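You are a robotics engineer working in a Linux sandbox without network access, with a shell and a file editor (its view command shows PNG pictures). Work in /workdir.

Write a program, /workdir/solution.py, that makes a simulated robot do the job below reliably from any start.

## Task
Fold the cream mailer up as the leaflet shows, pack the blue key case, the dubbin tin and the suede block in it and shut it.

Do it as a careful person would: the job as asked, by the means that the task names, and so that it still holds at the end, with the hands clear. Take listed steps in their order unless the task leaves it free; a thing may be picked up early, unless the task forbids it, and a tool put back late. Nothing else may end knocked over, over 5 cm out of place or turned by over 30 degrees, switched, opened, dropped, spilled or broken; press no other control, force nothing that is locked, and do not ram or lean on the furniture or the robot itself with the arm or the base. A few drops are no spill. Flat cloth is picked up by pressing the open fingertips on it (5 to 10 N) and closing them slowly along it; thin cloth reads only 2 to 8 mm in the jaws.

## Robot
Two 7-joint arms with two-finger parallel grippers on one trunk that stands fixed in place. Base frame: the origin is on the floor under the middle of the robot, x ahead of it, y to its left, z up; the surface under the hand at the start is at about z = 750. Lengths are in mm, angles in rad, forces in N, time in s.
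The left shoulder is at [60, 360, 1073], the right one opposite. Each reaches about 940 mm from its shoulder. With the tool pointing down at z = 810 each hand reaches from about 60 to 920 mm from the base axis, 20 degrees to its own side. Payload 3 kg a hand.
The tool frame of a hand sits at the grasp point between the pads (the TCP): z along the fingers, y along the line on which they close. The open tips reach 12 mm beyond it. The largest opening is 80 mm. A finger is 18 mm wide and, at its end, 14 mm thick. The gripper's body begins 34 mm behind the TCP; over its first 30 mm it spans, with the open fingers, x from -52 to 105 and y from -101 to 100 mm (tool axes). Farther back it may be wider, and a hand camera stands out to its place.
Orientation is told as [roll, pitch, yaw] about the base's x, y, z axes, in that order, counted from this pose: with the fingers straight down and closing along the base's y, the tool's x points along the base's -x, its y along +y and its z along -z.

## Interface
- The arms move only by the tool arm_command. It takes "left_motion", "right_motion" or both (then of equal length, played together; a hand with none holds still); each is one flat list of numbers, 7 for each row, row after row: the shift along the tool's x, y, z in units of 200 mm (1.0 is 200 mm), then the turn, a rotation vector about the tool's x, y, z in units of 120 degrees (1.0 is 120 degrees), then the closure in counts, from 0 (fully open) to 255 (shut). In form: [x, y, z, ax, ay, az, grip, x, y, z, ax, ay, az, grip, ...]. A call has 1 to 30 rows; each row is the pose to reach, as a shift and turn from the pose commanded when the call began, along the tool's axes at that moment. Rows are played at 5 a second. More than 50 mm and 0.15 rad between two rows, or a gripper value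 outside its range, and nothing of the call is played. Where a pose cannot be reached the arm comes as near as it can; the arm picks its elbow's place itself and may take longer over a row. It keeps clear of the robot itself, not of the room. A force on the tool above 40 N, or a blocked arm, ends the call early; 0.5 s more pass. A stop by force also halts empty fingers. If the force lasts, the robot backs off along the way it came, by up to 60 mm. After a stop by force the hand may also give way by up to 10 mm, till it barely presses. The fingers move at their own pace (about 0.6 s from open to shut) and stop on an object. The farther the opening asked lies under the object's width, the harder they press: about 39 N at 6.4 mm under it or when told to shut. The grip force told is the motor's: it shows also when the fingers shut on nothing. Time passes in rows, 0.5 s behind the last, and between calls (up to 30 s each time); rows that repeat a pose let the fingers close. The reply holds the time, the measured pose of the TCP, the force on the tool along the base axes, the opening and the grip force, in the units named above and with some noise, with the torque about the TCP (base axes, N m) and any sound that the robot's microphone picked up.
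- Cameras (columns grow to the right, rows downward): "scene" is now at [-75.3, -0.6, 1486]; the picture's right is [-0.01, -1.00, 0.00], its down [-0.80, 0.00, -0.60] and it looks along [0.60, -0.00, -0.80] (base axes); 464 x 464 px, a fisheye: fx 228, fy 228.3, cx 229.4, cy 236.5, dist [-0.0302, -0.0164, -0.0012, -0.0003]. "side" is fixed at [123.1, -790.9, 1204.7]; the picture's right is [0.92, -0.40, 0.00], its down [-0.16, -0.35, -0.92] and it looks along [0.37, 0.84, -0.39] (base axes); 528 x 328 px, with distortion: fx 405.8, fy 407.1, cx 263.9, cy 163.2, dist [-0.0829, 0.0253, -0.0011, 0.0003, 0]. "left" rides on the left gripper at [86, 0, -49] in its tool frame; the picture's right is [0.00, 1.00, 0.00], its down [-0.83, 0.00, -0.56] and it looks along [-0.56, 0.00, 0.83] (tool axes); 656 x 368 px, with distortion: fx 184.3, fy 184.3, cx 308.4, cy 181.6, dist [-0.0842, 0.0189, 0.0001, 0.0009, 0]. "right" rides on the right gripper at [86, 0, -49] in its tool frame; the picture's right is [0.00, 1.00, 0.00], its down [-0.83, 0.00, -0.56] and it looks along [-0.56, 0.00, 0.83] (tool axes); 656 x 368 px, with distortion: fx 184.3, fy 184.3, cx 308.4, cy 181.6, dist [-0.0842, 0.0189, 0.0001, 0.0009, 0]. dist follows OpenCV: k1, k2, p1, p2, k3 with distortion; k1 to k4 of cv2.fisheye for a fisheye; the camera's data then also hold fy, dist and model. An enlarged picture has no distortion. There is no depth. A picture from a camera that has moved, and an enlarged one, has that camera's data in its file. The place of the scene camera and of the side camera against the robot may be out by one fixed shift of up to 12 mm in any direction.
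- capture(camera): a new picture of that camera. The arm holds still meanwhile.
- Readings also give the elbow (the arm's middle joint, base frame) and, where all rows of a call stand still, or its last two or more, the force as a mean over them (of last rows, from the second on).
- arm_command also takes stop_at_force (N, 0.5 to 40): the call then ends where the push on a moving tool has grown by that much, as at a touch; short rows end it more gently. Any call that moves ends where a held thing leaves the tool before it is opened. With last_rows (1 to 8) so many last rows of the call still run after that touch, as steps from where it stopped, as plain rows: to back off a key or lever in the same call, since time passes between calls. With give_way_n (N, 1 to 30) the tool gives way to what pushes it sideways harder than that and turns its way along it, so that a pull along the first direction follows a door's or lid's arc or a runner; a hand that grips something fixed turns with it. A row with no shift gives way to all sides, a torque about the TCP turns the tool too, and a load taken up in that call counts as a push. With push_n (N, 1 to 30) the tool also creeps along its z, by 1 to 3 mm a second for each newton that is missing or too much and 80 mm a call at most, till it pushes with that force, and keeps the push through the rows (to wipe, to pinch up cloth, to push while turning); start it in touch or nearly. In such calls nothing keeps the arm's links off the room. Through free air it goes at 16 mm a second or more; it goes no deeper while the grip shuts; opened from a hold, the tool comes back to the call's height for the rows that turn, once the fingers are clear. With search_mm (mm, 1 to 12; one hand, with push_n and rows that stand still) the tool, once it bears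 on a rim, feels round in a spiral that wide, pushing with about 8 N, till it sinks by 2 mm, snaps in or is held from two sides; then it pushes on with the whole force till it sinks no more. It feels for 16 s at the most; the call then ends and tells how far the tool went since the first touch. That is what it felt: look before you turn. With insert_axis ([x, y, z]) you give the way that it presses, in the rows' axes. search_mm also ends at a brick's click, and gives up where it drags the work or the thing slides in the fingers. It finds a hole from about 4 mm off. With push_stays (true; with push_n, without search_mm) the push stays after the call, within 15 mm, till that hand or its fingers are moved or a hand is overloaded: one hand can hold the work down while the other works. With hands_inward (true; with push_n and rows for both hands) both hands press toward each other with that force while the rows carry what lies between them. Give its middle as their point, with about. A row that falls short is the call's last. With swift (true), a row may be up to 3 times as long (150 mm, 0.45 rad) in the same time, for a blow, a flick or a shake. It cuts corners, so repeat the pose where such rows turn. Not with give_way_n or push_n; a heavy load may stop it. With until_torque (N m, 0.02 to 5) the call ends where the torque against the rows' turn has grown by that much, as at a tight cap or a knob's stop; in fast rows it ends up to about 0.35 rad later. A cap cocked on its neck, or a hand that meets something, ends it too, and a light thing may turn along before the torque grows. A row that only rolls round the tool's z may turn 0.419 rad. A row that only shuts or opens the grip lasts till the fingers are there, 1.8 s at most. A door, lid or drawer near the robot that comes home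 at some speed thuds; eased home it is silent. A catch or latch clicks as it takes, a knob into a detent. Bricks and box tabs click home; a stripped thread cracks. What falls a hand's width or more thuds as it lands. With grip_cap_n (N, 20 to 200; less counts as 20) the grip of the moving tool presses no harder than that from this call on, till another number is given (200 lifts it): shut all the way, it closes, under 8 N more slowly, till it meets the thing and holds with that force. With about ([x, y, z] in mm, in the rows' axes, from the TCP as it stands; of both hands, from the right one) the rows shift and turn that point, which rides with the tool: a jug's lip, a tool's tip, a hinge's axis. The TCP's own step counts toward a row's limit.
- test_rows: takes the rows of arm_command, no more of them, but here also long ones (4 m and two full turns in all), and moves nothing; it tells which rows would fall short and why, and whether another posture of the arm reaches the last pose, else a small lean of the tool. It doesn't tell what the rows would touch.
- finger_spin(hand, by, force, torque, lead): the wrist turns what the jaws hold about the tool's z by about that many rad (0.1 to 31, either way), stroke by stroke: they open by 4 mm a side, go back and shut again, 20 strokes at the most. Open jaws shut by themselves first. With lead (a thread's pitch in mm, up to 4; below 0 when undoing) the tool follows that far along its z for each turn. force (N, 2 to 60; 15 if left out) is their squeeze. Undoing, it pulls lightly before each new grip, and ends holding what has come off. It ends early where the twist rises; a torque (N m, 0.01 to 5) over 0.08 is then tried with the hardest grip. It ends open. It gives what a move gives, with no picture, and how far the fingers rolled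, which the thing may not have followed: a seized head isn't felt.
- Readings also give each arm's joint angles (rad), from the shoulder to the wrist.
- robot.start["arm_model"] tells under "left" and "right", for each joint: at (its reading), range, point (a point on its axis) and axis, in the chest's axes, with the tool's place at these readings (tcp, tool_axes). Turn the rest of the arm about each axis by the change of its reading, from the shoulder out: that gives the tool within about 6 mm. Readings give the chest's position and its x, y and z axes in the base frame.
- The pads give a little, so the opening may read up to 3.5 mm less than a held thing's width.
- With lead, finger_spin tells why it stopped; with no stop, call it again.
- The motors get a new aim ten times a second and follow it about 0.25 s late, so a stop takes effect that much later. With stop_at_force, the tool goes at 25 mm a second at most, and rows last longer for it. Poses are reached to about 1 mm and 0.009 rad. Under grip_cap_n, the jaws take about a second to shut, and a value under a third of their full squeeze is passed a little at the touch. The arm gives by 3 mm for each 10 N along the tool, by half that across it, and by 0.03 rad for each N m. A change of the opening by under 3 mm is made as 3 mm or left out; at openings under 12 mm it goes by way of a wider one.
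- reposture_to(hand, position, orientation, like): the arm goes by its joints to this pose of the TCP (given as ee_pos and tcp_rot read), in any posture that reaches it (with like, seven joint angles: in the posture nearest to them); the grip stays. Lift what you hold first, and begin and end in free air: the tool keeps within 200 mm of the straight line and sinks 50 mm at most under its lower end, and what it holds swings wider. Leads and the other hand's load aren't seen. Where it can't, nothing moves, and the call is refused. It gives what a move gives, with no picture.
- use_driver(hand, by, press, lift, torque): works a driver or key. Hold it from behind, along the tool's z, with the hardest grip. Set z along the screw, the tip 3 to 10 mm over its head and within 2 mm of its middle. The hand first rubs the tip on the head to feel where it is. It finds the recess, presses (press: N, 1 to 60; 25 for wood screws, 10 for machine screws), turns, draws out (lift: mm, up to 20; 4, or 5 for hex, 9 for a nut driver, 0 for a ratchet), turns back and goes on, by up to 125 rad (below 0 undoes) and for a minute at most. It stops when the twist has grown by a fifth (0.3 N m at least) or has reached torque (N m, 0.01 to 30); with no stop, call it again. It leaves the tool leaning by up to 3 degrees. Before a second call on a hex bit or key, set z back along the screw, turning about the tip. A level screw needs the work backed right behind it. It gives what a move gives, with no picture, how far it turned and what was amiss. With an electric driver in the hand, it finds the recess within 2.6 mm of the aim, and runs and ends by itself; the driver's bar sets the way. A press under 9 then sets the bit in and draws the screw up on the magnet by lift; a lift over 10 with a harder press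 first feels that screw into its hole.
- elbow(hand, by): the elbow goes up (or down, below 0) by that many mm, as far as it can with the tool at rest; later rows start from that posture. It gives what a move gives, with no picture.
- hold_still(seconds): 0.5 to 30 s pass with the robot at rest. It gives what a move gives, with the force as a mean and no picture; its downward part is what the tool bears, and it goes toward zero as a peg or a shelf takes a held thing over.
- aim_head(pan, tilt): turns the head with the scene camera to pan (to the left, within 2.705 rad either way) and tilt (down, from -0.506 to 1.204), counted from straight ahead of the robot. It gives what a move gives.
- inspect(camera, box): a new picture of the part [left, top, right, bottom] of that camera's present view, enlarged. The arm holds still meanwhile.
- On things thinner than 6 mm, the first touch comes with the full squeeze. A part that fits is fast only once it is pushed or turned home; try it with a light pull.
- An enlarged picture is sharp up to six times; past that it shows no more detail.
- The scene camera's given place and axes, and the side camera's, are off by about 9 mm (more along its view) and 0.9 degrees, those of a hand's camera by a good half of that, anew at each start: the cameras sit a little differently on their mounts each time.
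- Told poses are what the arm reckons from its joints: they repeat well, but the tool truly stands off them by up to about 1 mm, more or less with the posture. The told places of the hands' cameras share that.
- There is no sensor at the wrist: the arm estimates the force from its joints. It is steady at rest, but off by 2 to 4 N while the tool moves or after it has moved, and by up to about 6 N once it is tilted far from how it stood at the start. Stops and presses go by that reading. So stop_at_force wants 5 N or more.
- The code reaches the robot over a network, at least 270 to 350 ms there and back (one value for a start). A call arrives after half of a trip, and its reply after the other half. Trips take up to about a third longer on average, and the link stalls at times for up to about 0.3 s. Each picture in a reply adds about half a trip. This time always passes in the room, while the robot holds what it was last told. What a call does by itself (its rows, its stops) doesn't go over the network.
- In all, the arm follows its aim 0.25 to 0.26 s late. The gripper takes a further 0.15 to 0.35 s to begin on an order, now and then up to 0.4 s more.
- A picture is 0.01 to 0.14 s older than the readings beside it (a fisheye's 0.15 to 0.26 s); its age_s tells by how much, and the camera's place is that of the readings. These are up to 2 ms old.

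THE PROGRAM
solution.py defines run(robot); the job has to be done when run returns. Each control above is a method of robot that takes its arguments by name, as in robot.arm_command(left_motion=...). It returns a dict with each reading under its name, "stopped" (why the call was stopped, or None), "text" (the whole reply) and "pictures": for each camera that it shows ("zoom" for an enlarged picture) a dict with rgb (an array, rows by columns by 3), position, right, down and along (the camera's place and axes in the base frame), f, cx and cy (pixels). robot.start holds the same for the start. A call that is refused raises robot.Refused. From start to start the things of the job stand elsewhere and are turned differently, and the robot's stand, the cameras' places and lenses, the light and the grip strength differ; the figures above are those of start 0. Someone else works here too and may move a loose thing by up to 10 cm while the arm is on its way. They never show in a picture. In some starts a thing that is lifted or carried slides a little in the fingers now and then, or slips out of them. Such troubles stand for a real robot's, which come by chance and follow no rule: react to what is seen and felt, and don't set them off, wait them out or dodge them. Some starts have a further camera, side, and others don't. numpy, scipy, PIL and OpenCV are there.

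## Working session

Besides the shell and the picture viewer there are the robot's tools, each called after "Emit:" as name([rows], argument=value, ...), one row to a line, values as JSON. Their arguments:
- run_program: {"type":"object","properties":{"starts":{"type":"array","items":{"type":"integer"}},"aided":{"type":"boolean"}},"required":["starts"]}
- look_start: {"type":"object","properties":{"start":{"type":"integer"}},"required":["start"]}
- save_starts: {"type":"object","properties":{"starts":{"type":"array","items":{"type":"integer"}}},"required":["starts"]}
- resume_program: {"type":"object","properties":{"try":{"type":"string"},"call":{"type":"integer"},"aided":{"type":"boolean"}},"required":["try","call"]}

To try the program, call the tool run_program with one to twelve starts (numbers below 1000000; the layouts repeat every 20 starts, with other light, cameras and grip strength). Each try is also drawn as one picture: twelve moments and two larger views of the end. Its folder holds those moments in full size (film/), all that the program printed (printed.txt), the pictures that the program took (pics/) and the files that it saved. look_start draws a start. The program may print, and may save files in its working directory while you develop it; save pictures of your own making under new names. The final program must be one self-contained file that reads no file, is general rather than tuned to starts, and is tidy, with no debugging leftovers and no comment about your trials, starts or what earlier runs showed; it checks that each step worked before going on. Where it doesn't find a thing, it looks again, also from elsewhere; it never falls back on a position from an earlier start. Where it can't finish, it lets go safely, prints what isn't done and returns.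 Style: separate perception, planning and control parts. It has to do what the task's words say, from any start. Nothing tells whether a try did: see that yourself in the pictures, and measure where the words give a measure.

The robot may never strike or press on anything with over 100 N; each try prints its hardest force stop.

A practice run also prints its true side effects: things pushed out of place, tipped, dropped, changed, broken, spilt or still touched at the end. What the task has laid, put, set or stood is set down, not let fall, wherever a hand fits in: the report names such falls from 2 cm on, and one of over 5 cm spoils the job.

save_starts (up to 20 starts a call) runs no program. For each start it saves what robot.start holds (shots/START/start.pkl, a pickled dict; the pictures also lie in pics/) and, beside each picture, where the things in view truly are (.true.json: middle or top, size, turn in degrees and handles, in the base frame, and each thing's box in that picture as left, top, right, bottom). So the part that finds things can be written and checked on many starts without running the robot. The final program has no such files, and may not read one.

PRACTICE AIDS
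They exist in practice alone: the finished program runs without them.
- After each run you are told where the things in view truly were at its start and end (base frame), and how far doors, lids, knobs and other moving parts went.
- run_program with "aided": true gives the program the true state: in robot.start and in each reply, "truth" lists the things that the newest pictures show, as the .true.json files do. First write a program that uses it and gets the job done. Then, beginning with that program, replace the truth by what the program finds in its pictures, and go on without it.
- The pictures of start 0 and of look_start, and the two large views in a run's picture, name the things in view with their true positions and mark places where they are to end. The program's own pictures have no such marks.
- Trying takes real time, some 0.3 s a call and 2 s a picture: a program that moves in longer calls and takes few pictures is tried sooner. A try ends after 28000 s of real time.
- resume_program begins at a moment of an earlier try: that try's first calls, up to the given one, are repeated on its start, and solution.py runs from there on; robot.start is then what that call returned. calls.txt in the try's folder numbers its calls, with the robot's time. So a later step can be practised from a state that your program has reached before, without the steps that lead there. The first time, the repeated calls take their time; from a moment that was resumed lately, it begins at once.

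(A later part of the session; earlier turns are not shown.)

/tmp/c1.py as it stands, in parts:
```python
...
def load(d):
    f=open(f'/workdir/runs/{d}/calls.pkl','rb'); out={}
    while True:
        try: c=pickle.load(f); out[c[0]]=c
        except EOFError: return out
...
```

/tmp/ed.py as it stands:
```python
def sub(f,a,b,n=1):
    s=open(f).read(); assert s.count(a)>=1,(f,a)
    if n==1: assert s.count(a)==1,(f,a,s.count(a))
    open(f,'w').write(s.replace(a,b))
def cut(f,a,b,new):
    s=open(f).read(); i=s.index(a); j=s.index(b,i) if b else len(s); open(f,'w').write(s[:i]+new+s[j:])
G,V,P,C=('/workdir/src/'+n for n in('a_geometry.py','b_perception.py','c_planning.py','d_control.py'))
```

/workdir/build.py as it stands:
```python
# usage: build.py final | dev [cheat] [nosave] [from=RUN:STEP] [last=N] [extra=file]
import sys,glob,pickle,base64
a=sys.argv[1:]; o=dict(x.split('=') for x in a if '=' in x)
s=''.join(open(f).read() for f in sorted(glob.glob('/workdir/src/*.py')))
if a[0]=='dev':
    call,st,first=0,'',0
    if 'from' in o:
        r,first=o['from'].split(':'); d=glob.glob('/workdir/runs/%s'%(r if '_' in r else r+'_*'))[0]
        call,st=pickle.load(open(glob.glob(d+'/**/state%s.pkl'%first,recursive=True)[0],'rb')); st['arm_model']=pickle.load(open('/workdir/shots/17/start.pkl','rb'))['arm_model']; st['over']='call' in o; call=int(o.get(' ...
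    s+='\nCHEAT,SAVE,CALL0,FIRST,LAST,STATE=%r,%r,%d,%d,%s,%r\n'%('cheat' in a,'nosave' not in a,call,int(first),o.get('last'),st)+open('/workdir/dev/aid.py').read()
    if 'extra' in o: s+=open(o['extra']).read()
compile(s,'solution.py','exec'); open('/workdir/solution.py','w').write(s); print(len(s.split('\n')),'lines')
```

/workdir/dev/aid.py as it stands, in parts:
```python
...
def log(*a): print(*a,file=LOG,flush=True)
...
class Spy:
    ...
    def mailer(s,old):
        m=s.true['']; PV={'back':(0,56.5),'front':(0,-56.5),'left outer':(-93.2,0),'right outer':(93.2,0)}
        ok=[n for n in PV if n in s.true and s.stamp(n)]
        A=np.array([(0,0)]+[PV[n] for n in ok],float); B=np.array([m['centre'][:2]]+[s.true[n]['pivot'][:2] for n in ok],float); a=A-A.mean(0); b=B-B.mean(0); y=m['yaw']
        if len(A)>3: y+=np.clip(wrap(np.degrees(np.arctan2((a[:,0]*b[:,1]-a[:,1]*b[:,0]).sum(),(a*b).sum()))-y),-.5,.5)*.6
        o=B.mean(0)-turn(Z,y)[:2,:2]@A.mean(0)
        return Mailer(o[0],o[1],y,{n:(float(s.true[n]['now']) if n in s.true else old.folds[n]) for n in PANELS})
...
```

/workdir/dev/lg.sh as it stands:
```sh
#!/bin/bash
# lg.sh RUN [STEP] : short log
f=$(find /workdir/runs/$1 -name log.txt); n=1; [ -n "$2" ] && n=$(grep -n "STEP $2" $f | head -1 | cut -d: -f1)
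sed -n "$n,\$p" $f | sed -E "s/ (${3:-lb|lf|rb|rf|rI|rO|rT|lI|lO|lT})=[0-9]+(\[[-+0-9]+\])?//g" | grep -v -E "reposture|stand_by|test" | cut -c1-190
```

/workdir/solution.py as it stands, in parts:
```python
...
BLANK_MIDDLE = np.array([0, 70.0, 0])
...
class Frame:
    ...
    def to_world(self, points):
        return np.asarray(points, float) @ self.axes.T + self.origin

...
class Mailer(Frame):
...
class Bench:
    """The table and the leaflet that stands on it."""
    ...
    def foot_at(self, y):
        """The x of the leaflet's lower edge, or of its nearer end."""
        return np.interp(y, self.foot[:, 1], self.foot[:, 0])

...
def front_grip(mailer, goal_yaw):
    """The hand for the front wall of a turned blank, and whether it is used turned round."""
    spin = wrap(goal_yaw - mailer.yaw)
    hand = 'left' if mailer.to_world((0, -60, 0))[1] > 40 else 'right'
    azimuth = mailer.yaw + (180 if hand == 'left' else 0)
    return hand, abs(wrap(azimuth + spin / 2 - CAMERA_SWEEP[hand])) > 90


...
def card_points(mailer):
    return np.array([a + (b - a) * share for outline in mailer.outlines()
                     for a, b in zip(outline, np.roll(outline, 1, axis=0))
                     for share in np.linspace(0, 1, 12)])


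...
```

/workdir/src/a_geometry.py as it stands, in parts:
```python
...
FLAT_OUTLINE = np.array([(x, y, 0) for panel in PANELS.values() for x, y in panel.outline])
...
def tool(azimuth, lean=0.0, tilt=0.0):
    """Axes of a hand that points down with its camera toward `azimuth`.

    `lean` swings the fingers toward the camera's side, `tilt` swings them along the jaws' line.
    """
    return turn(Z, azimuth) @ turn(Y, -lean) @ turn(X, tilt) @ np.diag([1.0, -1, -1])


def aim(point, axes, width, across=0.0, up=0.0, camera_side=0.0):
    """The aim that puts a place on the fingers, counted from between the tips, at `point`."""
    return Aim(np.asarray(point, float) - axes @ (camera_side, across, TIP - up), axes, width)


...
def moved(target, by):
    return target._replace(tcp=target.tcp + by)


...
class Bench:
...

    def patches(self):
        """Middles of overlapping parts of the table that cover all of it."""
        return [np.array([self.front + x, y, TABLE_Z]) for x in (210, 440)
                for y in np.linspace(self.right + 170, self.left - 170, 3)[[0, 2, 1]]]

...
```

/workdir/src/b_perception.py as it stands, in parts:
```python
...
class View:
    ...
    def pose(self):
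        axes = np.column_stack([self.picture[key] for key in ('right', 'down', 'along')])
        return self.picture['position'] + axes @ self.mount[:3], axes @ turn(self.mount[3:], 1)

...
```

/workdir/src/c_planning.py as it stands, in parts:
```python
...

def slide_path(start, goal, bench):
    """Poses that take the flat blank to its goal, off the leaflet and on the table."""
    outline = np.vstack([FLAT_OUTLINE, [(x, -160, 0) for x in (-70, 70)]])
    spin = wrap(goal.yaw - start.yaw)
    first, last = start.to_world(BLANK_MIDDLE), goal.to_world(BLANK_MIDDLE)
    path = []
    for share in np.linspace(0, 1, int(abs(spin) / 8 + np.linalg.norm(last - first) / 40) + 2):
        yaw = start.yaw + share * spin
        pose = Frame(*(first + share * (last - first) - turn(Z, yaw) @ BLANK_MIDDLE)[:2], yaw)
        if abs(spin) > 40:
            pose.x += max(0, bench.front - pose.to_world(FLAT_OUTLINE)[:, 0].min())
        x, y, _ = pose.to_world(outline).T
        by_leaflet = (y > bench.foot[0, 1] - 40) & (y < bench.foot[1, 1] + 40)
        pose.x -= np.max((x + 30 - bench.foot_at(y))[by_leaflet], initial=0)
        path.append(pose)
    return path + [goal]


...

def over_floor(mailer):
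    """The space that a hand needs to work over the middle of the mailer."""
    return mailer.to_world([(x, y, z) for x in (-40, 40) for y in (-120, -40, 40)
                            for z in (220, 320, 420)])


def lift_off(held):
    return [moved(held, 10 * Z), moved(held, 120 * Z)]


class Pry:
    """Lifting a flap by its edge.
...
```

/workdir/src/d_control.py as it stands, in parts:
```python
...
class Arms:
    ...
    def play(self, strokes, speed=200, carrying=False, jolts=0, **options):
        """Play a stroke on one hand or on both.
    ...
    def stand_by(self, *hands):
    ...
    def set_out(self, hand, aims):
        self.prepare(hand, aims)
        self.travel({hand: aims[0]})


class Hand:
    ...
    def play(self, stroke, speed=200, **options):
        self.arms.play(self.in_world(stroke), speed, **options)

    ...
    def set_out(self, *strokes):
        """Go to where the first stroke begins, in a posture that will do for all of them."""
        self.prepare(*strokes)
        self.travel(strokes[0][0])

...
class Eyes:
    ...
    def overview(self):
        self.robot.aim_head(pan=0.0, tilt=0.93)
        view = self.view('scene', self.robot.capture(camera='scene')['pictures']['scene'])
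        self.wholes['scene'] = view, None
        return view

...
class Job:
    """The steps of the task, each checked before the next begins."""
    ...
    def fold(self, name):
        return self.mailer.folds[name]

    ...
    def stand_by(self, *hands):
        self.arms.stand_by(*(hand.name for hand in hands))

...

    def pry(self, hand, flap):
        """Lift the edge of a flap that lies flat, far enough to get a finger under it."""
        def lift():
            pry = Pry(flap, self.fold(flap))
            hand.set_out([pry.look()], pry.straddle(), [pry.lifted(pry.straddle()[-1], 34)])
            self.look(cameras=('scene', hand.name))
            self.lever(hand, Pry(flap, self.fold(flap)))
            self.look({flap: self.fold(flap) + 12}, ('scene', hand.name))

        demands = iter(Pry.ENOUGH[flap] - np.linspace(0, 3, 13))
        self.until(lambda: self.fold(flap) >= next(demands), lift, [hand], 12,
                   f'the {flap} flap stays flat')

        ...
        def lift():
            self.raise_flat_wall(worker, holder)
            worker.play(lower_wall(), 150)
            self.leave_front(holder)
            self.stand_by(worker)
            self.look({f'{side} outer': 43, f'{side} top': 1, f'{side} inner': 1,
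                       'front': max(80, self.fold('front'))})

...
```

```bash
cd /workdir; cat > /tmp/c9.py <<'EOF'
import sys,glob,pickle
exec(open('/workdir/solution.py').read())
seen={}
for f in sorted(glob.glob('/workdir/runs/0[56]*_start*/state1.pkl')):
    s=int(f.split('start')[1].split('/')[0]); seen[s%20]=f
for l in sorted(seen):
    n,st=pickle.load(open(seen[l],'rb')); b=Bench(*st['bench']); m=Mailer(*st['mailer']); p=card_points(m)
    near=(p[:,1]>b.foot[0,1]-20)&(p[:,1]<b.foot[1,1]+20)
    print(l,seen[l][14:25],np.round([m.x,m.y,m.yaw]),'gap %.0f'%(b.foot_at(p[near,1])-p[near,0]).min(),'rest %.0f'%(m.to_world(BLANK_MIDDLE)[0]-b.front),'edge-on-table %.0f'%(m.to_world([(-35,-117,0),(35,-117,0)])[:,0].min()-b.front),'front',b.front,front_grip(m,m.yaw))
EOF
python3 /tmp/c9.py
```

```text
0 062_start80 [ 408.   43. -113.] gap 26 rest 215 edge-on-table 29 front 258.0 ('left', np.False_)
1 062_start81 [ 435. -136.  -63.] gap 56 rest 191 edge-on-table 9 front 306.0 ('right', np.False_)
2 062_start82 [418.  72. -57.] gap 37 rest 219 edge-on-table 43 front 258.0 ('right', np.False_)
3 062_start83 [492. 108. -52.] gap 34 rest 241 edge-on-table 72 front 306.0 ('left', np.False_)
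4 062_start84 [ 497.   31. -179.] gap 31 rest 232 edge-on-table 193 front 266.0 ('left', np.False_)
5 062_start85 [405.  -7. -66.] gap 23 rest 211 edge-on-table 26 front 258.0 ('right', np.False_)
6 062_start86 [421.  49. -79.] gap 7 rest 231 edge-on-table 41 front 258.0 ('right', np.False_)
7 062_start87 [ 465.   -6. -105.] gap 53 rest 226 edge-on-table 37 front 306.0 ('right', np.False_)
8 057_start68 [489.  45. -97.] gap -2 rest 252 edge-on-table 63 front 306.0 ('left', np.False_)
9 057_start69 [513. 137. 147.] gap 18 rest 218 edge-on-table 289 front 258.0 ('left', np.True_)
10 057_start70 [ 418.   13. -121.] gap 17 rest 220 edge-on-table 42 front 258.0 ('left', np.False_)
11 057_start71 [ 625. -182.   -5.] gap 0 rest 277 edge-on-table 227 front 354.0 ('right', np.False_)
12 057_start72 [439.  44. -88.] gap 3 rest 251 edge-on-table 63 front 258.0 ('left', np.False_)
13 057_start73 [ 488.  103. -125.] gap 38 rest 239 edge-on-table 65 front 306.0 ('left', np.False_)
14 062_start94 [529.  -1.  66.] gap 128 rest 159 edge-on-table 317 front 306.0 ('right', np.True_)
15 057_start75 [493.  52. -66.] gap 13 rest 251 edge-on-table 66 front 306.0 ('right', np.False_)
16 062_start96 [417.  25. -65.] gap 24 rest 222 edge-on-table 38 front 258.0 ('right', np.False_)
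17 062_start97 [403.   2. -91.] gap 23 rest 215 edge-on-table 28 front 258.0 ('right', np.False_)
18 057_start78 [456.  34. -74.] gap 82 rest 166 edge-on-table -24 front 358.0 ('right', np.False_)
19 062_start99 [535.  37.  83.] gap 170 rest 107 edge-on-table 288 front 358.0 ('right', np.True_)
```

```bash
cd /workdir; cat > /tmp/e4.py <<'EOF'
exec(open('/tmp/ed.py').read())
sub(P,'''        x, y, _ = pose.to_world(outline).T
        by_leaflet = (y > bench.foot[0, 1] - 40) & (y < bench.foot[1, 1] + 40)
        pose.x -= np.max((x + 30 - bench.foot_at(y))[by_leaflet], initial=0)
''','''        pose.x -= max(0, 30 - bench.leaflet_gap(pose.to_world(outline)))
''')
sub(G,'''    def patches(self):''','''    def leaflet_gap(self, points):
        """How far some points could go ahead before one of them meets the leaflet's foot."""
        x, y, _ = points.T
        by_leaflet = (y > self.foot[0, 1] - 40) & (y < self.foot[1, 1] + 40)
        return np.min((self.foot_at(y) - x)[by_leaflet], initial=np.inf)

    def patches(self):''')
sub(P,'''def slide_path(start, goal, bench):''','''def safe_shift(blank, bench):
    """The shift ahead that keeps a flat blank off the leaflet and well on the table, if any."""
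    gap = bench.leaflet_gap(blank.to_world(FLAT_OUTLINE))
    support = blank.to_world(BLANK_MIDDLE)[0] - bench.front
    if gap < 14:
        return gap - 32
    return 120 - support if support < 75 else 0


def slide_path(start, goal, bench):''')
sub(P,'''def over_floor(mailer):''','''def touch_blank():
    """Rest the fingertips on the middle of the flat blank, firmly enough to draw it along."""
    return [aim(BLANK_MIDDLE + z * Z, tool(0), 40) for z in (70, 9, 9, 6, 4, 2.5, 1, 0, 0)]


def over_floor(mailer):''')
sub(C,'''    def pry(self, hand, flap):''','''    def keep_clear(self, hand):
        """Prying shoves the loose blank a little, so draw it away from what it comes near."""
        if shift := safe_shift(self.mailer, self.bench):
            hand.set_out(touch_blank())
            hand.play(touch_blank())
            drawn = moved(self.arms.told[hand.name], shift * X)
            self.arms.play({hand.name: [drawn] * 2}, 60)
            self.mailer = replace(self.mailer, x=self.mailer.x + shift)
            hand.play(lift_off(hand.held))

    def pry(self, hand, flap):''')
sub(C,'''        def lift():
            pry = Pry(flap, self.fold(flap))
''','''        def lift():
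            if flap == 'front':
                self.keep_clear(hand)
            pry = Pry(flap, self.fold(flap))
''')
EOF
python3 /tmp/e4.py; cat > dev/x_leaf.py <<'EOF'

_sf=Job.stand_front
def stand_front(self):
    self.eyes.overview(); a=dict(SPY.true.get('leaflet',{}))
    _sf(self); self.stand_by(self.left,self.right); self.eyes.overview(); b=SPY.fresh.get('leaflet')
    log('LEAFLET',a.get('centre'),a.get('yaw'),b and b['centre'],b and b['yaw'])
Job.stand_front=stand_front
EOF
python3 build.py dev nosave last=3 extra=dev/x_leaf.py
```

```text
2485 lines
```

Emit:
run_program(starts=[72,86,71,68,99,97], aided=true)

```text
start 72: the program ran to its end; ended at 192 s after 101 calls; force stops 1, the hardest at 40 N; side effects: none; picture: runs/066_start72/film.png
truly, at the start (base frame, mm): cream mailer middle [439.0, 43.0, 751.0], turned -88.0 degrees; blue key case middle [549.0, 298.0, 758.0], turned -177.0 degrees; cream mailer inside top [443.0, 43.0, 753.0], turned -88.0 degrees; dubbin tin middle [489.0, -299.0, 758.0], turned 176.0 degrees; suede block middle [364.0, -391.0, 758.0], turned 9.0 degrees; cream mailer left lid wing middle [608.0, 155.0, 751.0], turned to 0.0 degrees (shut 90.0, open 0.0); cream mailer lid middle [611.0, 50.0, 751.0], turned to -0.0 degrees (shut 90.0, open 0.0); cream mailer left back ear middle [520.0, 161.0, 751.0], turned to 0.0 degrees (shut 90.0, open 0.0); cream mailer back wall middle [526.0, 47.0, 751.0], turned to -0.0 degrees (shut 90.0, open 0.0); cream mailer tuck flap middle [693.0, 53.0, 751.0], turned to -0.0 degrees (shut 90.0, open 0.0); cream mailer left outer wall middle [434.0, 167.0, 751.0], turned to -0.0 degrees (shut 90.0, open 0.0); cream mailer left wall top middle [433.0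, 201.0, 751.0], turned to 0.0 degrees (shut 90.0, open 0.0); cream mailer right lid wing middle [616.0, -54.0, 751.0], turned to 0.0 degrees (shut 90.0, open 0.0); cream mailer left inner wall middle [431.0, 234.0, 751.0], turned to 0.0 degrees (shut 90.0, open 0.0); cream mailer right back ear middle [529.0, -68.0, 751.0], turned to 0.0 degrees (shut 90.0, open 0.0); leaflet middle [761.0, -182.0, 895.0], turned -103.0 degrees
truly, at the end (base frame, mm): cream mailer middle [438.0, 45.0, 752.0], turned -86.0 degrees; blue key case middle [549.0, 298.0, 758.0], turned -177.0 degrees; cream mailer inside top [442.0, 46.0, 753.0], turned -86.0 degrees; dubbin tin middle [489.0, -299.0, 758.0], turned 176.0 degrees; suede block middle [399.0, -397.0, 758.0], turned 0.0 degrees; cream mailer left inner wall middle [426.0, 236.0, 752.0], turned to -0.0 degrees (shut 90.0, open 0.0); cream mailer left wall top middle [428.0, 203.0, 752.0], turned to -0.0 degrees (shut 90.0, open 0.0); cream mailer left front ear middle [359.0, 156.0, 776.0], turned to 0.0 degrees (shut 90.0, open 0.0); leaflet middle [761.0, -182.0, 895.0], turned -103.0 degrees; cream mailer left back ear middle [516.0, 165.0, 752.0], turned to 0.0 degrees (shut 90.0, open 0.0); cream mailer left outer wall middle [430.0, 169.0, 752.0], turned to 0.0 degrees (shut 90.0, open 0.0); cream mailer right inner wall middle [449.0, -145.0, 752.0], turned to 0.0 degrees (shut 90.0, open 0.0); cream mailer left lid wing middle [604.0, 160.0, 752.0], turned to 0.1 degrees (shut 90.0, open 0.0); cream mailer right wall top middle [447.0, -112.0, 752.0], turned to -0.0 degrees (shut 90.0, open 0.0); cream mailer right front ear middle [373.0, -74.0, 776.0], turned to 0.0 degrees (shut 90.0, open 0.0)
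truly, parts that move: cream mailer left lid wing turns from 90 (shut) to 0 (open) degrees: 0 at the start, 0 to 0.1 on the way, 0.1 at the end; cream mailer lid turns from 90 (shut) to 0 (open) degrees: -0 at the start, -0 to -0 on the way, 0 at the end; cream mailer left back ear turns from 90 (shut) to 0 (open) degrees: 0 at the start, 0 to 0 on the way, 0 at the end; cream mailer back wall turns from 90 (shut) to 0 (open) degrees: -0 at the start, -0.1 to 4.8 on the way, -0.1 at the end; cream mailer tuck flap turns from 90 (shut) to 0 (open) degrees: -0 at the start, -0 to -0 on the way, -0 at the end; cream mailer left outer wall turns from 90 (shut) to 0 (open) degrees: -0 at the start, -0 to -0 on the way, 0 at the end; cream mailer left wall top turns from 90 (shut) to 0 (open) degrees: 0 at the start, 0 to 0 on the way, -0 at the end; cream mailer right lid wing turns from 90 (shut) to 0 (open) degrees: 0 at the start, 0 to 0 on the way, 0 at the end
OK 191 s, real 351 s

start 86: the program ran to its end; ended at 204 s after 107 calls; force stops 0; side effects: none; picture: runs/066_start86/film.png
truly, at the start (base frame, mm): cream mailer middle [421.0, 49.0, 751.0], turned -79.0 degrees; blue key case middle [502.0, 341.0, 758.0], turned -62.0 degrees; cream mailer inside top [424.0, 50.0, 753.0], turned -79.0 degrees; dubbin tin middle [621.0, -203.0, 758.0], turned 161.0 degrees; suede block middle [747.0, -97.0, 758.0], turned -19.0 degrees; cream mailer left lid wing middle [571.0, 184.0, 751.0], turned to 0.0 degrees (shut 90.0, open 0.0); leaflet middle [795.0, 175.0, 895.0], turned -94.0 degrees; cream mailer right inner wall middle [457.0, -139.0, 751.0], turned to 0.0 degrees (shut 90.0, open 0.0); cream mailer left back ear middle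 [483.0, 178.0, 751.0], turned to 0.0 degrees (shut 90.0, open 0.0); cream mailer right back ear middle [526.0, -48.0, 751.0], turned to 0.0 degrees (shut 90.0, open 0.0); cream mailer right lid wing middle [610.0, -21.0, 751.0], turned to 0.0 degrees (shut 90.0, open 0.0); cream mailer right wall top middle [450.0, -106.0, 751.0], turned to 0.0 degrees (shut 90.0, open 0.0); cream mailer left wall top middle [391.0, 204.0, 751.0], turned to 0.0 degrees (shut 90.0, open 0.0); cream mailer right outer wall middle [444.0, -73.0, 751.0], turned to -0.0 degrees (shut 90.0, open 0.0); cream mailer left inner wall middle [384.0, 237.0, 751.0], turned to 0.0 degrees (shut 90.0, open 0.0); cream mailer lid middle [590.0, 82.0, 751.0], turned to -0.0 degrees (shut 90.0, open 0.0)
truly, at the end (base frame, mm): cream mailer middle [421.0, 50.0, 752.0], turned -80.0 degrees; blue key case middle [502.0, 341.0, 758.0], turned -62.0 degrees; cream mailer inside top [425.0, 50.0, 753.0], turned -80.0 degrees; dubbin tin middle [616.0, -241.0, 758.0], turned 149.0 degrees; suede block middle [748.0, -240.0, 758.0], turned -90.0 degrees; cream mailer left inner wall middle [388.0, 238.0, 752.0], turned to -0.0 degrees (shut 90.0, open 0.0); cream mailer left back ear middle [485.0, 178.0, 752.0], turned to 0.2 degrees (shut 90.0, open 0.0); cream mailer left wall top middle [393.0, 205.0, 752.0], turned to -0.0 degrees (shut 90.0, open 0.0); cream mailer left lid wing middle [573.0, 183.0, 752.0], turned to 0.2 degrees (shut 90.0, open 0.0); cream mailer left outer wall middle [399.0, 172.0, 752.0], turned to -0.0 degrees (shut 90.0, open 0.0); cream mailer left front ear middle [331.0, 150.0, 777.0], turned to 0.0 degrees (shut 90.0, open 0.0); cream mailer right inner wall middle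 [454.0, -139.0, 752.0], turned to -0.0 degrees (shut 90.0, open 0.0); cream mailer right wall top middle [448.0, -106.0, 752.0], turned to 0.0 degrees (shut 90.0, open 0.0); leaflet middle [795.0, 175.0, 895.0], turned -94.0 degrees; cream mailer right front ear middle [371.0, -76.0, 777.0], turned to 0.0 degrees (shut 90.0, open 0.0)
truly, parts that move: cream mailer left lid wing turns from 90 (shut) to 0 (open) degrees: 0 at the start, 0 to 0.2 on the way, 0.2 at the end; cream mailer right inner wall turns from 90 (shut) to 0 (open) degrees: 0 at the start, 0 to 0 on the way, -0 at the end; cream mailer left back ear turns from 90 (shut) to 0 (open) degrees: 0 at the start, 0 to 0.2 on the way, 0.2 at the end; cream mailer right back ear turns from 90 (shut) to 0 (open) degrees: 0 at the start, 0 to 0.2 on the way, 0.2 at the end; cream mailer right lid wing turns from 90 (shut) to 0 (open) degrees: 0 at the start, 0 to 0 on the way, 0 at the end; cream mailer right wall top turns from 90 (shut) to 0 (open) degrees: 0 at the start, 0 to 0 on the way, 0 at the end; cream mailer left wall top turns from 90 (shut) to 0 (open) degrees: 0 at the start, 0 to 0 on the way, -0 at the end; cream mailer right outer wall turns from 90 (shut) to 0 (open) degrees: -0 at the start, -0 to 0.1 on the way, -0 at the end
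OK 204 s, real 361 s

start 71: the program ran to its end; ended at 209 s after 109 calls; force stops 0; side effects: none; picture: runs/066_start71/film.png
truly, at the start (base frame, mm): cream mailer middle [625.0, -182.0, 751.0], turned -5.0 degrees; blue key case middle [537.0, 274.0, 758.0], turned -47.0 degrees; cream mailer inside top [625.0, -178.0, 753.0], turned -5.0 degrees; dubbin tin middle [462.0, -381.0, 758.0], turned 15.0 degrees; suede block middle [774.0, -329.0, 758.0], turned 27.0 degrees; cream mailer left front ear middle [503.0, -258.0, 751.0], turned to -0.0 degrees (shut 90.0, open 0.0); cream mailer left inner wall middle [434.0, -166.0, 751.0], turned to 0.0 degrees (shut 90.0, open 0.0); cream mailer left wall top middle [468.0, -169.0, 751.0], turned to 0.0 degrees (shut 90.0, open 0.0); cream mailer left outer wall middle [501.0, -172.0, 751.0], turned to -0.0 degrees (shut 90.0, open 0.0); cream mailer front wall middle [617.0, -268.0, 751.0], turned to 0.0 degrees (shut 90.0, open 0.0); cream mailer left lid wing middle [535.0, -1.0, 751.0], turned to 0.0 degrees (shut 90.0, open 0.0); cream mailer left back ear middle [518.0, -87.0, 751.0], turned to 0.0 degrees (shut 90.0, open 0.0); cream mailer lid middle [640.0, -10.0, 751.0], turned to -0.0 degrees (shut 90.0, open 0.0); cream mailer tuck flap middle [647.0, 71.0, 751.0], turned to -0.0 degrees (shut 90.0, open 0.0); cream mailer back wall middle [632.0, -95.0, 751.0], turned to -0.0 degrees (shut 90.0, open 0.0); cream mailer right front ear middle [732.0, -277.0, 751.0], turned to -0.0 degrees (shut 90.0, open 0.0)
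truly, at the end (base frame, mm): cream mailer middle [605.0, -171.0, 752.0], turned -5.0 degrees; blue key case middle [533.0, 299.0, 758.0], turned 0.0 degrees; cream mailer inside top [606.0, -167.0, 753.0], turned -5.0 degrees; dubbin tin middle [462.0, -381.0, 758.0], turned 15.0 degrees; suede block middle [783.0, -345.0, 758.0], turned -90.0 degrees; cream mailer left front ear middle [485.0, -233.0, 777.0], turned to 0.0 degrees (shut 90.0, open 0.0); cream mailer front wall middle [599.0, -243.0, 778.0], turned to 59.4 degrees (shut 90.0, open 0.0); cream mailer left outer wall middle [482.0, -161.0, 752.0], turned to -0.0 degrees (shut 90.0, open 0.0); cream mailer left wall top middle [448.0, -158.0, 752.0], turned to 0.0 degrees (shut 90.0, open 0.0); cream mailer left inner wall middle [415.0, -156.0, 752.0], turned to 0.0 degrees (shut 90.0, open 0.0); cream mailer right front ear middle [714.0, -252.0, 777.0], turned to 0.0 degrees (shut 90.0, open 0.0)
truly, parts that move: cream mailer left front ear turns from 90 (shut) to 0 (open) degrees: -0 at the start, -0 to -0 on the way, 0 at the end; cream mailer left inner wall turns from 90 (shut) to 0 (open) degrees: 0 at the start, 0 to 0 on the way, 0 at the end; cream mailer left wall top turns from 90 (shut) to 0 (open) degrees: 0 at the start, 0 to 0 on the way, 0 at the end; cream mailer left outer wall turns from 90 (shut) to 0 (open) degrees: -0 at the start, -0 to 0.1 on the way, -0 at the end; cream mailer front wall turns from 90 (shut) to 0 (open) degrees: 0 at the start, 0 to 89.8 on the way, 59.4 at the end; cream mailer left lid wing turns from 90 (shut) to 0 (open) degrees: 0 at the start, 0 to 0.1 on the way, 0.1 at the end; cream mailer left back ear turns from 90 (shut) to 0 (open) degrees: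 0 at the start, 0 to 0.2 on the way, 0.2 at the end; cream mailer lid turns from 90 (shut) to 0 (open) degrees: -0 at the start, -0 to -0 on the way, 0 at the end
OK 209 s, real 367 s

start 68: the program ran to its end; ended at 206 s after 114 calls; force stops 0; side effects: none; picture: runs/066_start68/film.png
truly, at the start (base frame, mm): cream mailer middle [489.0, 45.0, 751.0], turned -97.0 degrees; blue key case middle [472.0, 361.0, 758.0], turned 169.0 degrees; cream mailer inside top [493.0, 45.0, 753.0], turned -97.0 degrees; dubbin tin middle [385.0, -218.0, 758.0], turned -51.0 degrees; suede block middle [678.0, -237.0, 758.0], turned -14.0 degrees; cream mailer left inner wall middle [511.0, 235.0, 751.0], turned to 0.0 degrees (shut 90.0, open 0.0); cream mailer left wall top middle [507.0, 202.0, 751.0], turned to 0.0 degrees (shut 90.0, open 0.0); cream mailer left outer wall middle [503.0, 168.0, 751.0], turned to -0.0 degrees (shut 90.0, open 0.0); cream mailer left back ear middle [587.0, 149.0, 751.0], turned to 0.0 degrees (shut 90.0, open 0.0); cream mailer left front ear middle [417.0, 169.0, 751.0], turned to -0.0 degrees (shut 90.0, open 0.0); cream mailer left lid wing middle [673.0, 129.0, 751.0], turned to 0.0 degrees (shut 90.0, open 0.0); cream mailer back wall middle [576.0, 35.0, 751.0], turned to -0.0 degrees (shut 90.0, open 0.0); cream mailer right inner wall middle [467.0, -145.0, 751.0], turned to 0.0 degrees (shut 90.0, open 0.0); cream mailer right lid wing middle [649.0, -79.0, 751.0], turned to 0.0 degrees (shut 90.0, open 0.0); cream mailer right back ear middle [561.0, -79.0, 751.0], turned to 0.0 degrees (shut 90.0, open 0.0); cream mailer front wall middle [403.0, 55.0, 751.0], turned to 0.0 degrees (shut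 90.0, open 0.0)
truly, at the end (base frame, mm): cream mailer middle [476.0, 46.0, 752.0], turned -96.0 degrees; blue key case middle [472.0, 361.0, 758.0], turned 169.0 degrees; cream mailer inside top [480.0, 46.0, 753.0], turned -96.0 degrees; dubbin tin middle [395.0, -279.0, 758.0], turned -72.0 degrees; suede block middle [678.0, -278.0, 758.0], turned 0.0 degrees; cream mailer left front ear middle [417.0, 168.0, 777.0], turned to 0.0 degrees (shut 90.0, open 0.0); cream mailer left inner wall middle [496.0, 236.0, 752.0], turned to 0.0 degrees (shut 90.0, open 0.0); cream mailer left wall top middle [493.0, 203.0, 752.0], turned to 0.0 degrees (shut 90.0, open 0.0); cream mailer left outer wall middle [489.0, 169.0, 752.0], turned to 0.0 degrees (shut 90.0, open 0.0); cream mailer right inner wall middle [457.0, -144.0, 752.0], turned to 0.0 degrees (shut 90.0, open 0.0); cream mailer left back ear middle [573.0, 151.0, 752.0], turned to 0.1 degrees (shut 90.0, open 0.0); cream mailer right wall top middle [460.0, -111.0, 752.0], turned to 0.0 degrees (shut 90.0, open 0.0)
truly, parts that move: cream mailer left inner wall turns from 90 (shut) to 0 (open) degrees: 0 at the start, 0 to 0 on the way, 0 at the end; cream mailer left wall top turns from 90 (shut) to 0 (open) degrees: 0 at the start, 0 to 0 on the way, 0 at the end; cream mailer left outer wall turns from 90 (shut) to 0 (open) degrees: -0 at the start, -0 to 0.2 on the way, 0 at the end; cream mailer left back ear turns from 90 (shut) to 0 (open) degrees: 0 at the start, 0 to 0.1 on the way, 0.1 at the end; cream mailer left front ear turns from 90 (shut) to 0 (open) degrees: -0 at the start, -0 to -0 on the way, 0 at the end; cream mailer left lid wing turns from 90 (shut) to 0 (open) degrees: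 0 at the start, 0 to 0 on the way, 0 at the end; cream mailer back wall turns from 90 (shut) to 0 (open) degrees: -0 at the start, -0 to 3.9 on the way, 0 at the end; cream mailer right inner wall turns from 90 (shut) to 0 (open) degrees: 0 at the start, 0 to 0 on the way, 0 at the end
OK 205 s, real 349 s

start 99: the program ran to its end; ended at 402 s after 194 calls; force stops 7, the hardest at 40 N; side effects: none; picture: runs/066_start99/film.png
truly, at the start (base frame, mm): cream mailer middle [535.0, 36.0, 751.0], turned 82.0 degrees; blue key case middle [578.0, 333.0, 758.0], turned 136.0 degrees; cream mailer inside top [531.0, 37.0, 753.0], turned 82.0 degrees; dubbin tin middle [569.0, -248.0, 758.0], turned 47.0 degrees; suede block middle [737.0, -216.0, 758.0], turned -137.0 degrees; cream mailer right inner wall middle [560.0, 226.0, 751.0], turned to 0.0 degrees (shut 90.0, open 0.0); cream mailer right wall top middle [555.0, 193.0, 751.0], turned to 0.0 degrees (shut 90.0, open 0.0); cream mailer right outer wall middle [551.0, 159.0, 751.0], turned to -0.0 degrees (shut 90.0, open 0.0); cream mailer right back ear middle [465.0, 162.0, 751.0], turned to 0.0 degrees (shut 90.0, open 0.0); cream mailer right front ear middle [635.0, 139.0, 751.0], turned to -0.0 degrees (shut 90.0, open 0.0); cream mailer left inner wall middle [510.0, -153.0, 751.0], turned to 0.0 degrees (shut 90.0, open 0.0); cream mailer right lid wing middle [377.0, 163.0, 751.0], turned to 0.0 degrees (shut 90.0, open 0.0); cream mailer left wall top middle [514.0, -120.0, 751.0], turned to 0.0 degrees (shut 90.0, open 0.0); cream mailer left front ear middle [605.0, -89.0, 751.0], turned to -0.0 degrees (shut 90.0, open 0.0); cream mailer left outer wall middle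 [518.0, -86.0, 751.0], turned to -0.0 degrees (shut 90.0, open 0.0); cream mailer back wall middle [448.0, 48.0, 751.0], turned to -0.0 degrees (shut 90.0, open 0.0)
truly, at the end (base frame, mm): cream mailer middle [498.0, 45.0, 752.0], turned 82.0 degrees; blue key case middle [578.0, 333.0, 758.0], turned 136.0 degrees; cream mailer inside top [494.0, 46.0, 753.0], turned 82.0 degrees; dubbin tin middle [598.0, -298.0, 758.0], turned 79.0 degrees; suede block middle [739.0, -272.0, 758.0], turned 180.0 degrees; cream mailer right inner wall middle [526.0, 234.0, 752.0], turned to -0.0 degrees (shut 90.0, open 0.0); cream mailer right wall top middle [521.0, 201.0, 752.0], turned to -0.0 degrees (shut 90.0, open 0.0); cream mailer right front ear middle [585.0, 148.0, 777.0], turned to 0.2 degrees (shut 90.0, open 0.0); cream mailer right outer wall middle [516.0, 168.0, 752.0], turned to 0.0 degrees (shut 90.0, open 0.0); cream mailer right back ear middle [430.0, 171.0, 752.0], turned to 0.4 degrees (shut 90.0, open 0.0); cream mailer left inner wall middle [470.0, -144.0, 752.0], turned to -0.1 degrees (shut 90.0, open 0.0); cream mailer right lid wing middle [342.0, 174.0, 752.0], turned to 0.2 degrees (shut 90.0, open 0.0); cream mailer left front ear middle [552.0, -79.0, 777.0], turned to 0.0 degrees (shut 90.0, open 0.0); cream mailer left wall top middle [475.0, -111.0, 752.0], turned to -0.1 degrees (shut 90.0, open 0.0)
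truly, parts that move: cream mailer right inner wall turns from 90 (shut) to 0 (open) degrees: 0 at the start, 0 to 0 on the way, -0 at the end; cream mailer right wall top turns from 90 (shut) to 0 (open) degrees: 0 at the start, -0.1 to 0 on the way, -0 at the end; cream mailer right outer wall turns from 90 (shut) to 0 (open) degrees: -0 at the start, -0 to 0.4 on the way, 0 at the end; cream mailer right back ear turns from 90 (shut) to 0 (open) degrees: 0 at the start, 0 to 0.4 on the way, 0.4 at the end; cream mailer right front ear turns from 90 (shut) to 0 (open) degrees: -0 at the start, -0 to 0.3 on the way, 0.2 at the end; cream mailer left inner wall turns from 90 (shut) to 0 (open) degrees: 0 at the start, -0.1 to 0 on the way, -0.1 at the end; cream mailer right lid wing turns from 90 (shut) to 0 (open) degrees: 0 at the start, 0 to 0.2 on the way, 0.2 at the end; cream mailer left wall top turns from 90 (shut) to 0 (open) degrees: 0 at the start, -0.2 to 0 on the way, -0.1 at the end
OK 402 s, real 686 s

start 97: the program ran to its end; ended at 183 s after 95 calls; force stops 0; side effects: none; picture: runs/066_start97/film.png
truly, at the start (base frame, mm): cream mailer middle [403.0, 3.0, 751.0], turned -91.0 degrees; blue key case middle [623.0, 300.0, 758.0], turned -105.0 degrees; cream mailer inside top [407.0, 3.0, 753.0], turned -91.0 degrees; dubbin tin middle [423.0, -266.0, 758.0], turned 6.0 degrees; suede block middle [618.0, -174.0, 758.0], turned -155.0 degrees; cream mailer left inner wall middle [405.0, 194.0, 751.0], turned to 0.0 degrees (shut 90.0, open 0.0); cream mailer left back ear middle [490.0, 117.0, 751.0], turned to 0.0 degrees (shut 90.0, open 0.0); cream mailer left wall top middle [404.0, 161.0, 751.0],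 turned to 0.0 degrees (shut 90.0, open 0.0); cream mailer left lid wing middle [577.0, 105.0, 751.0], turned to 0.0 degrees (shut 90.0, open 0.0); cream mailer left outer wall middle [404.0, 127.0, 751.0], turned to -0.0 degrees (shut 90.0, open 0.0); cream mailer right inner wall middle [401.0, -188.0, 751.0], turned to 0.0 degrees (shut 90.0, open 0.0); cream mailer left front ear middle [318.0, 118.0, 751.0], turned to -0.0 degrees (shut 90.0, open 0.0); cream mailer right lid wing middle [575.0, -104.0, 751.0], turned to 0.0 degrees (shut 90.0, open 0.0); leaflet middle [775.0, -69.0, 895.0], turned -100.0 degrees; cream mailer right back ear middle [487.0, -113.0, 751.0], turned to 0.0 degrees (shut 90.0, open 0.0); cream mailer back wall middle [490.0, 2.0, 751.0], turned to -0.0 degrees (shut 90.0, open 0.0)
truly, at the end (base frame, mm): cream mailer middle [428.0, -1.0, 752.0], turned -92.0 degrees; blue key case middle [623.0, 300.0, 758.0], turned -105.0 degrees; cream mailer inside top [432.0, -1.0, 753.0], turned -92.0 degrees; dubbin tin middle [439.0, -281.0, 758.0], turned -56.0 degrees; suede block middle [599.0, -281.0, 758.0], turned -180.0 degrees; cream mailer left inner wall middle [433.0, 190.0, 752.0], turned to -0.0 degrees (shut 90.0, open 0.0); cream mailer right inner wall middle [422.0, -192.0, 752.0], turned to 0.0 degrees (shut 90.0, open 0.0); cream mailer left wall top middle [432.0, 157.0, 752.0], turned to -0.0 degrees (shut 90.0, open 0.0); cream mailer right wall top middle [423.0, -159.0, 752.0], turned to 0.0 degrees (shut 90.0, open 0.0); cream mailer left front ear middle [360.0, 116.0, 777.0], turned to 0.0 degrees (shut 90.0, open 0.0); cream mailer right front ear middle [353.0, -114.0, 777.0], turned to 0.0 degrees (shut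 90.0, open 0.0); cream mailer left outer wall middle [431.0, 123.0, 752.0], turned to 0.0 degrees (shut 90.0, open 0.0); cream mailer right outer wall middle [424.0, -125.0, 752.0], turned to -0.0 degrees (shut 90.0, open 0.0); cream mailer right back ear middle [510.0, -118.0, 752.0], turned to 0.0 degrees (shut 90.0, open 0.0); cream mailer left back ear middle [517.0, 111.0, 752.0], turned to 0.2 degrees (shut 90.0, open 0.0)
truly, parts that move: cream mailer left inner wall turns from 90 (shut) to 0 (open) degrees: 0 at the start, 0 to 0 on the way, -0 at the end; cream mailer left back ear turns from 90 (shut) to 0 (open) degrees: 0 at the start, 0 to 0.2 on the way, 0.2 at the end; cream mailer left wall top turns from 90 (shut) to 0 (open) degrees: 0 at the start, 0 to 0 on the way, -0 at the end; cream mailer left lid wing turns from 90 (shut) to 0 (open) degrees: 0 at the start, 0 to 0 on the way, 0 at the end; cream mailer left outer wall turns from 90 (shut) to 0 (open) degrees: -0 at the start, -0 to 0.1 on the way, 0 at the end; cream mailer right inner wall turns from 90 (shut) to 0 (open) degrees: 0 at the start, 0 to 0 on the way, 0 at the end; cream mailer left front ear turns from 90 (shut) to 0 (open) degrees: -0 at the start, -0 to -0 on the way, 0 at the end; cream mailer right lid wing turns from 90 (shut) to 0 (open) degrees: 0 at the start, 0 to 0 on the way, 0 at the end
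OK 182 s, real 335 s
```

```bash
cd /workdir; for d in runs/066_start*; do echo $d lifts $(grep -c "lift:" $d/log.txt); grep -E -A2 "keep_clear" $d/log.txt | grep -E "keep_clear|look" | cut -c1-130 | head -9; grep LEAF $d/log.txt; done
```

```text
runs/066_start68 lifts 2
#46 84s keep_clear:1974 L(-0.4 69.0 69.1)(2 -3 -1) w40.0 | (0 0 1) y-0 t0  
#47 87s keep_clear:1975 L(0.3 70.5 3.0)(-0 -4 5) w40.0 | (0 0 1) y-0 t0  
#48 88s keep_clear:1977 L(3.4 37.3 3.0)(-1 2 6) w39.5 | (2 -13 1) y1 t0  
#49 90s keep_clear:1979 L(0.5 69.3 120.2)(1 -2 -1) w40.0 | (-1 21 2) y1 t0  
#76 134s keep_clear:1974 L(0.5 69.9 69.8)(1 -2 -2) w39.8 | (0 1 1) y0 t0 F=19 
#77 137s keep_clear:1975 L(0.1 70.4 3.2)(1 -3 6) w39.8 | (0 1 1) y0 t0 F=19 
#78 139s keep_clear:1977 L(1.5 48.8 3.0)(1 2 6) w39.5 | (2 -9 1) y-1 t0 F=19 
#79 140s keep_clear:1979 L(0.4 70.4 120.7)(0 -1 -3) w39.8 | (-2 13 1) y-1 t0 F=19 
LEAFLET [842.0, 55.0, 895.0] -91.0 None None
runs/066_start71 lifts 2
#47 89s keep_clear:1974 R(0.0 70.4 70.1)(0 -1 1) w39.9 | (-0 -0 1) y-0 t0  
#48 92s keep_clear:1975 R(0.6 70.6 3.6)(-3 -3 8) w39.9 | (-0 -0 1) y-0 t0  
#49 94s keep_clear:1977 R(-29.5 67.6 3.8)(3 -1 7) w39.9 | (-10 -1 1) y-0 t0  
#50 96s keep_clear:1979 R(0.1 70.4 120.2)(-1 -2 0) w39.9 | (21 2 2) y-0 t0  
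#72 135s keep_clear:1974 R(-0.4 71.8 70.0)(-2 -1 0) w40.6 | (-0 -0 2) y-0 t0 F=1 
#73 137s keep_clear:1975 R(0.8 69.7 3.4)(-2 -2 6) w40.6 | (-0 -0 1) y-0 t0 F=1 
#74 139s keep_clear:1977 R(-18.8 68.0 3.6)(2 -2 6) w40.6 | (-6 -1 1) y-0 t0 F=1 
#75 140s keep_clear:1979 R(-0.6 69.0 120.4)(0 -3 -0) w40.6 | (14 1 1) y-0 t0 F=1 
LEAFLET [910.0, 26.0, 895.0] -86.0 None None
runs/066_start72 lifts 2
#36 64s keep_clear:1974 L(-0.2 69.5 69.0)(-0 -2 -0) w39.9 | (1 0 1) y-0 t0  
#37 67s keep_clear:1975 L(-0.4 70.0 2.8)(-2 -3 6) w39.9 | (1 0 1) y-0 t0  
#38 68s keep_clear:1977 L(-0.6 48.6 3.0)(-0 -1 2) w39.9 | (1 -7 1) y1 t0  !! stopped in row 4 (left hand): the force on the tool p
#47 89s keep_clear:1974 L(0.2 70.6 69.7)(-1 -2 -0) w39.9 | (1 0 1) y1 t0  
#48 92s keep_clear:1975 L(0.1 70.8 3.0)(-2 -2 7) w39.9 | (1 0 1) y1 t0  
#49 93s keep_clear:1977 L(-0.6 50.4 3.1)(-1 3 5) w39.5 | (1 -9 1) y1 t0  
#50 94s keep_clear:1979 L(-1.1 69.7 119.6)(-0 -1 -0) w39.9 | (1 12 1) y1 t0  
LEAFLET [761.0, -182.0, 895.0] -103.0 [761.0, -182.0, 895.0] -103.0
runs/066_start86 lifts 2
#52 96s keep_clear:1974 R(1.3 70.4 69.2)(2 -1 0) w40.0 | (-0 0 1) y-0 t0  
#53 98s keep_clear:1975 R(-0.5 70.5 3.3)(2 -3 7) w40.0 | (-0 0 1) y-0 t0  
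#54 100s keep_clear:1977 R(-4.2 48.0 3.4)(3 3 7) w39.6 | (-3 -10 1) y-0 t0  
#55 102s keep_clear:1979 R(0.3 69.9 119.5)(1 -0 -0) w40.0 | (2 14 2) y-0 t0  
LEAFLET [795.0, 175.0, 895.0] -94.0 [795.0, 175.0, 895.0] -94.0
runs/066_start97 lifts 2
LEAFLET [775.0, -69.0, 895.0] -100.0 None None
runs/066_start99 lifts 7
#136 282s keep_clear:1974 R(-0.8 71.3 69.8)(3 1 1) w39.8 | (-0 -0 2) y0 t0 F=2 
#137 285s keep_clear:1975 R(0.7 69.5 3.1)(-3 3 8) w39.8 | (-0 -0 1) y0 t0 F=2 
#138 287s keep_clear:1977 R(7.7 17.6 3.1)(1 4 7) w39.5 | (4 -22 1) y-1 t0 F=2 
#139 288s keep_clear:1979 R(-0.2 69.2 120.3)(1 0 -1) w39.8 | (-3 30 2) y-1 t0 F=2 
LEAFLET [903.0, 104.0, 895.0] -86.0 None None
```

```bash
cd /workdir; for s in 97 72; do bash dev/lg.sh 066_start$s 2 | grep -v -E "lever:19(41|42)" | sed -E 's/ (R|L)\(/ (/' | cut -c1-110 | awk '{k=$0; sub(/.*\| /,"",k); sub(/\).*/,"",k); if (k!=p) print; p=k}'; done
```

```text
== STEP 2 stand the front wall up (call 40)
#46 87s lift:1987 (14.7 -67.3 150.7)(0 2 -1) w80.0 | (-1 0 1) y-0 t0  
   look 1s s0.89 at (402.5 2.3 -90.7) err (0.3 -0.3 0.1) 
#50 95s lever:1950 (-36.0 -75.4 2.5)(6 -2 16) w76.0 | (-1 4 1) y-0 t0  
#60 112s lever:1968 (13.9 -65.9 149.9)(1 1 -1) w77.8 | (2 5 2) y-0 t0 F=19 
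   look 1s s0.86 at (406.3 -0.0 -90.9) err (0.4 -0.5 -0.1) F=19
#66 123s lift:1987 (15.0 -68.1 150.9)(2 1 -1) w77.8 | (-0 1 2) y-0 t0 F=19 
   look 1s s0.88 at (406.4 -0.1 -90.8) err (0.5 -0.4 -0.1) F=18
#70 131s lever:1950 (-35.6 -74.2 7.7)(4 -6 18) w73.2 | (-0 5 1) y-0 t0 F=19 
#78 143s lever:1964 (-34.6 -66.7 24.3)(0 -3 22) w57.4 | (1 12 1) y-0 t0 F=22 
#79 146s lever:1968 (14.9 -66.5 149.9)(1 -0 -2) w78.1 | (2 15 2) y-0 t0 F=22 
   look 1s s0.85 at (420.4 -2.3 -91.1) err (0.5 -0.2 -0.1) F=21
#85 158s hook:2045 (14.1 -67.7 150.1)(2 -1 -0) w78.1 | (-0 1 2) y0 t0 F=22 
#86 164s hook:2046 (-34.7 -56.1 30.2)(1 0 -1) w2.8 g18 | (-0 2 4) y0 t3 B=2 F=86 
#87 166s hook:2046 (-34.9 -55.8 24.5)(4 -0 20) w2.8 g18 | (-0 2 1) y0 t0 F=89 
#88 172s hook:2047 (-34.4 -62.0 75.3)(1 0 1) w39.7 | (-1 8 2) y-1 t0 F=59 
   look 1s s0.82 at (427.4 -1.5 -91.8) err (0.5 -0.4 0.1) F=58
LEAFLET [775.0, -69.0, 895.0] -100.0 None None
== STEP 2 stand the front wall up (call 30)
#36 64s keep_clear:1974 (-0.2 69.5 69.0)(-0 -2 -0) w39.9 | (1 0 1) y-0 t0  
#38 68s keep_clear:1977 (-0.6 48.6 3.0)(-0 -1 2) w39.9 | (1 -7 1) y1 t0  !! stopped in row 4 (left hand): the 
   look 7s s0.86 at (431.8 43.0 -87.6) err (-0.6 0.0 -0.3) 
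#47 89s keep_clear:1974 (0.2 70.6 69.7)(-1 -2 -0) w39.9 | (1 0 1) y1 t0  
#49 93s keep_clear:1977 (-0.6 50.4 3.1)(-1 3 5) w39.5 | (1 -9 1) y1 t0  
#50 94s keep_clear:1979 (-1.1 69.7 119.6)(-0 -1 -0) w39.9 | (1 12 1) y1 t0  
   look 1s s0.88 at (423.5 42.3 -87.5) err (-0.4 0.7 -0.3) 
#57 109s lever:1950 (34.8 -76.1 2.3)(-4 -5 19) w75.6 | (0 3 1) y0 t0  
#63 119s lever:1968 (-15.4 -65.6 149.7)(0 -1 -0) w77.7 | (0 2 2) y0 t0 F=3 
   look 1s s0.87 at (426.4 42.6 -87.4) err (-0.5 0.8 -0.3) F=2
#69 130s lift:1987 (-14.6 -66.9 150.3)(0 -1 -1) w77.7 | (1 -0 2) y0 t0 F=3 
   look 1s s0.87 at (426.6 42.6 -87.4) err (-0.6 1.0 -0.3) F=2
#73 137s lever:1950 (35.6 -75.2 2.1)(-3 -6 20) w77.5 | (1 3 1) y0 t0 F=4 
#84 155s lever:1968 (-15.0 -66.0 149.9)(0 -3 -0) w77.7 | (-2 5 1) y0 t0 F=22 
   look 1s s0.84 at (431.3 45.1 -87.3) err (-0.1 0.7 -0.2) F=20
#91 167s hook:2045 (-14.3 -67.4 150.2)(-1 0 0) w77.7 | (0 -0 1) y0 t0 F=22 
#92 174s hook:2046 (35.2 -55.8 30.1)(-1 -1 -1) w2.7 g22 | (0 1 8) y0 t5 B=4 F=83 
#93 176s hook:2046 (34.7 -55.4 18.4)(0 -1 6) w2.7 g23 | (0 2 1) y0 t0 F=88 
#94 181s hook:2047 (34.7 -62.2 75.5)(1 0 0) w39.9 | (0 7 2) y1 t0 F=58 
   look 1s s0.78 at (438.3 45.5 -86.7) err (-0.3 0.7 -0.4) F=58
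LEAFLET [761.0, -182.0, 895.0] -103.0 [761.0, -182.0, 895.0] -103.0
```

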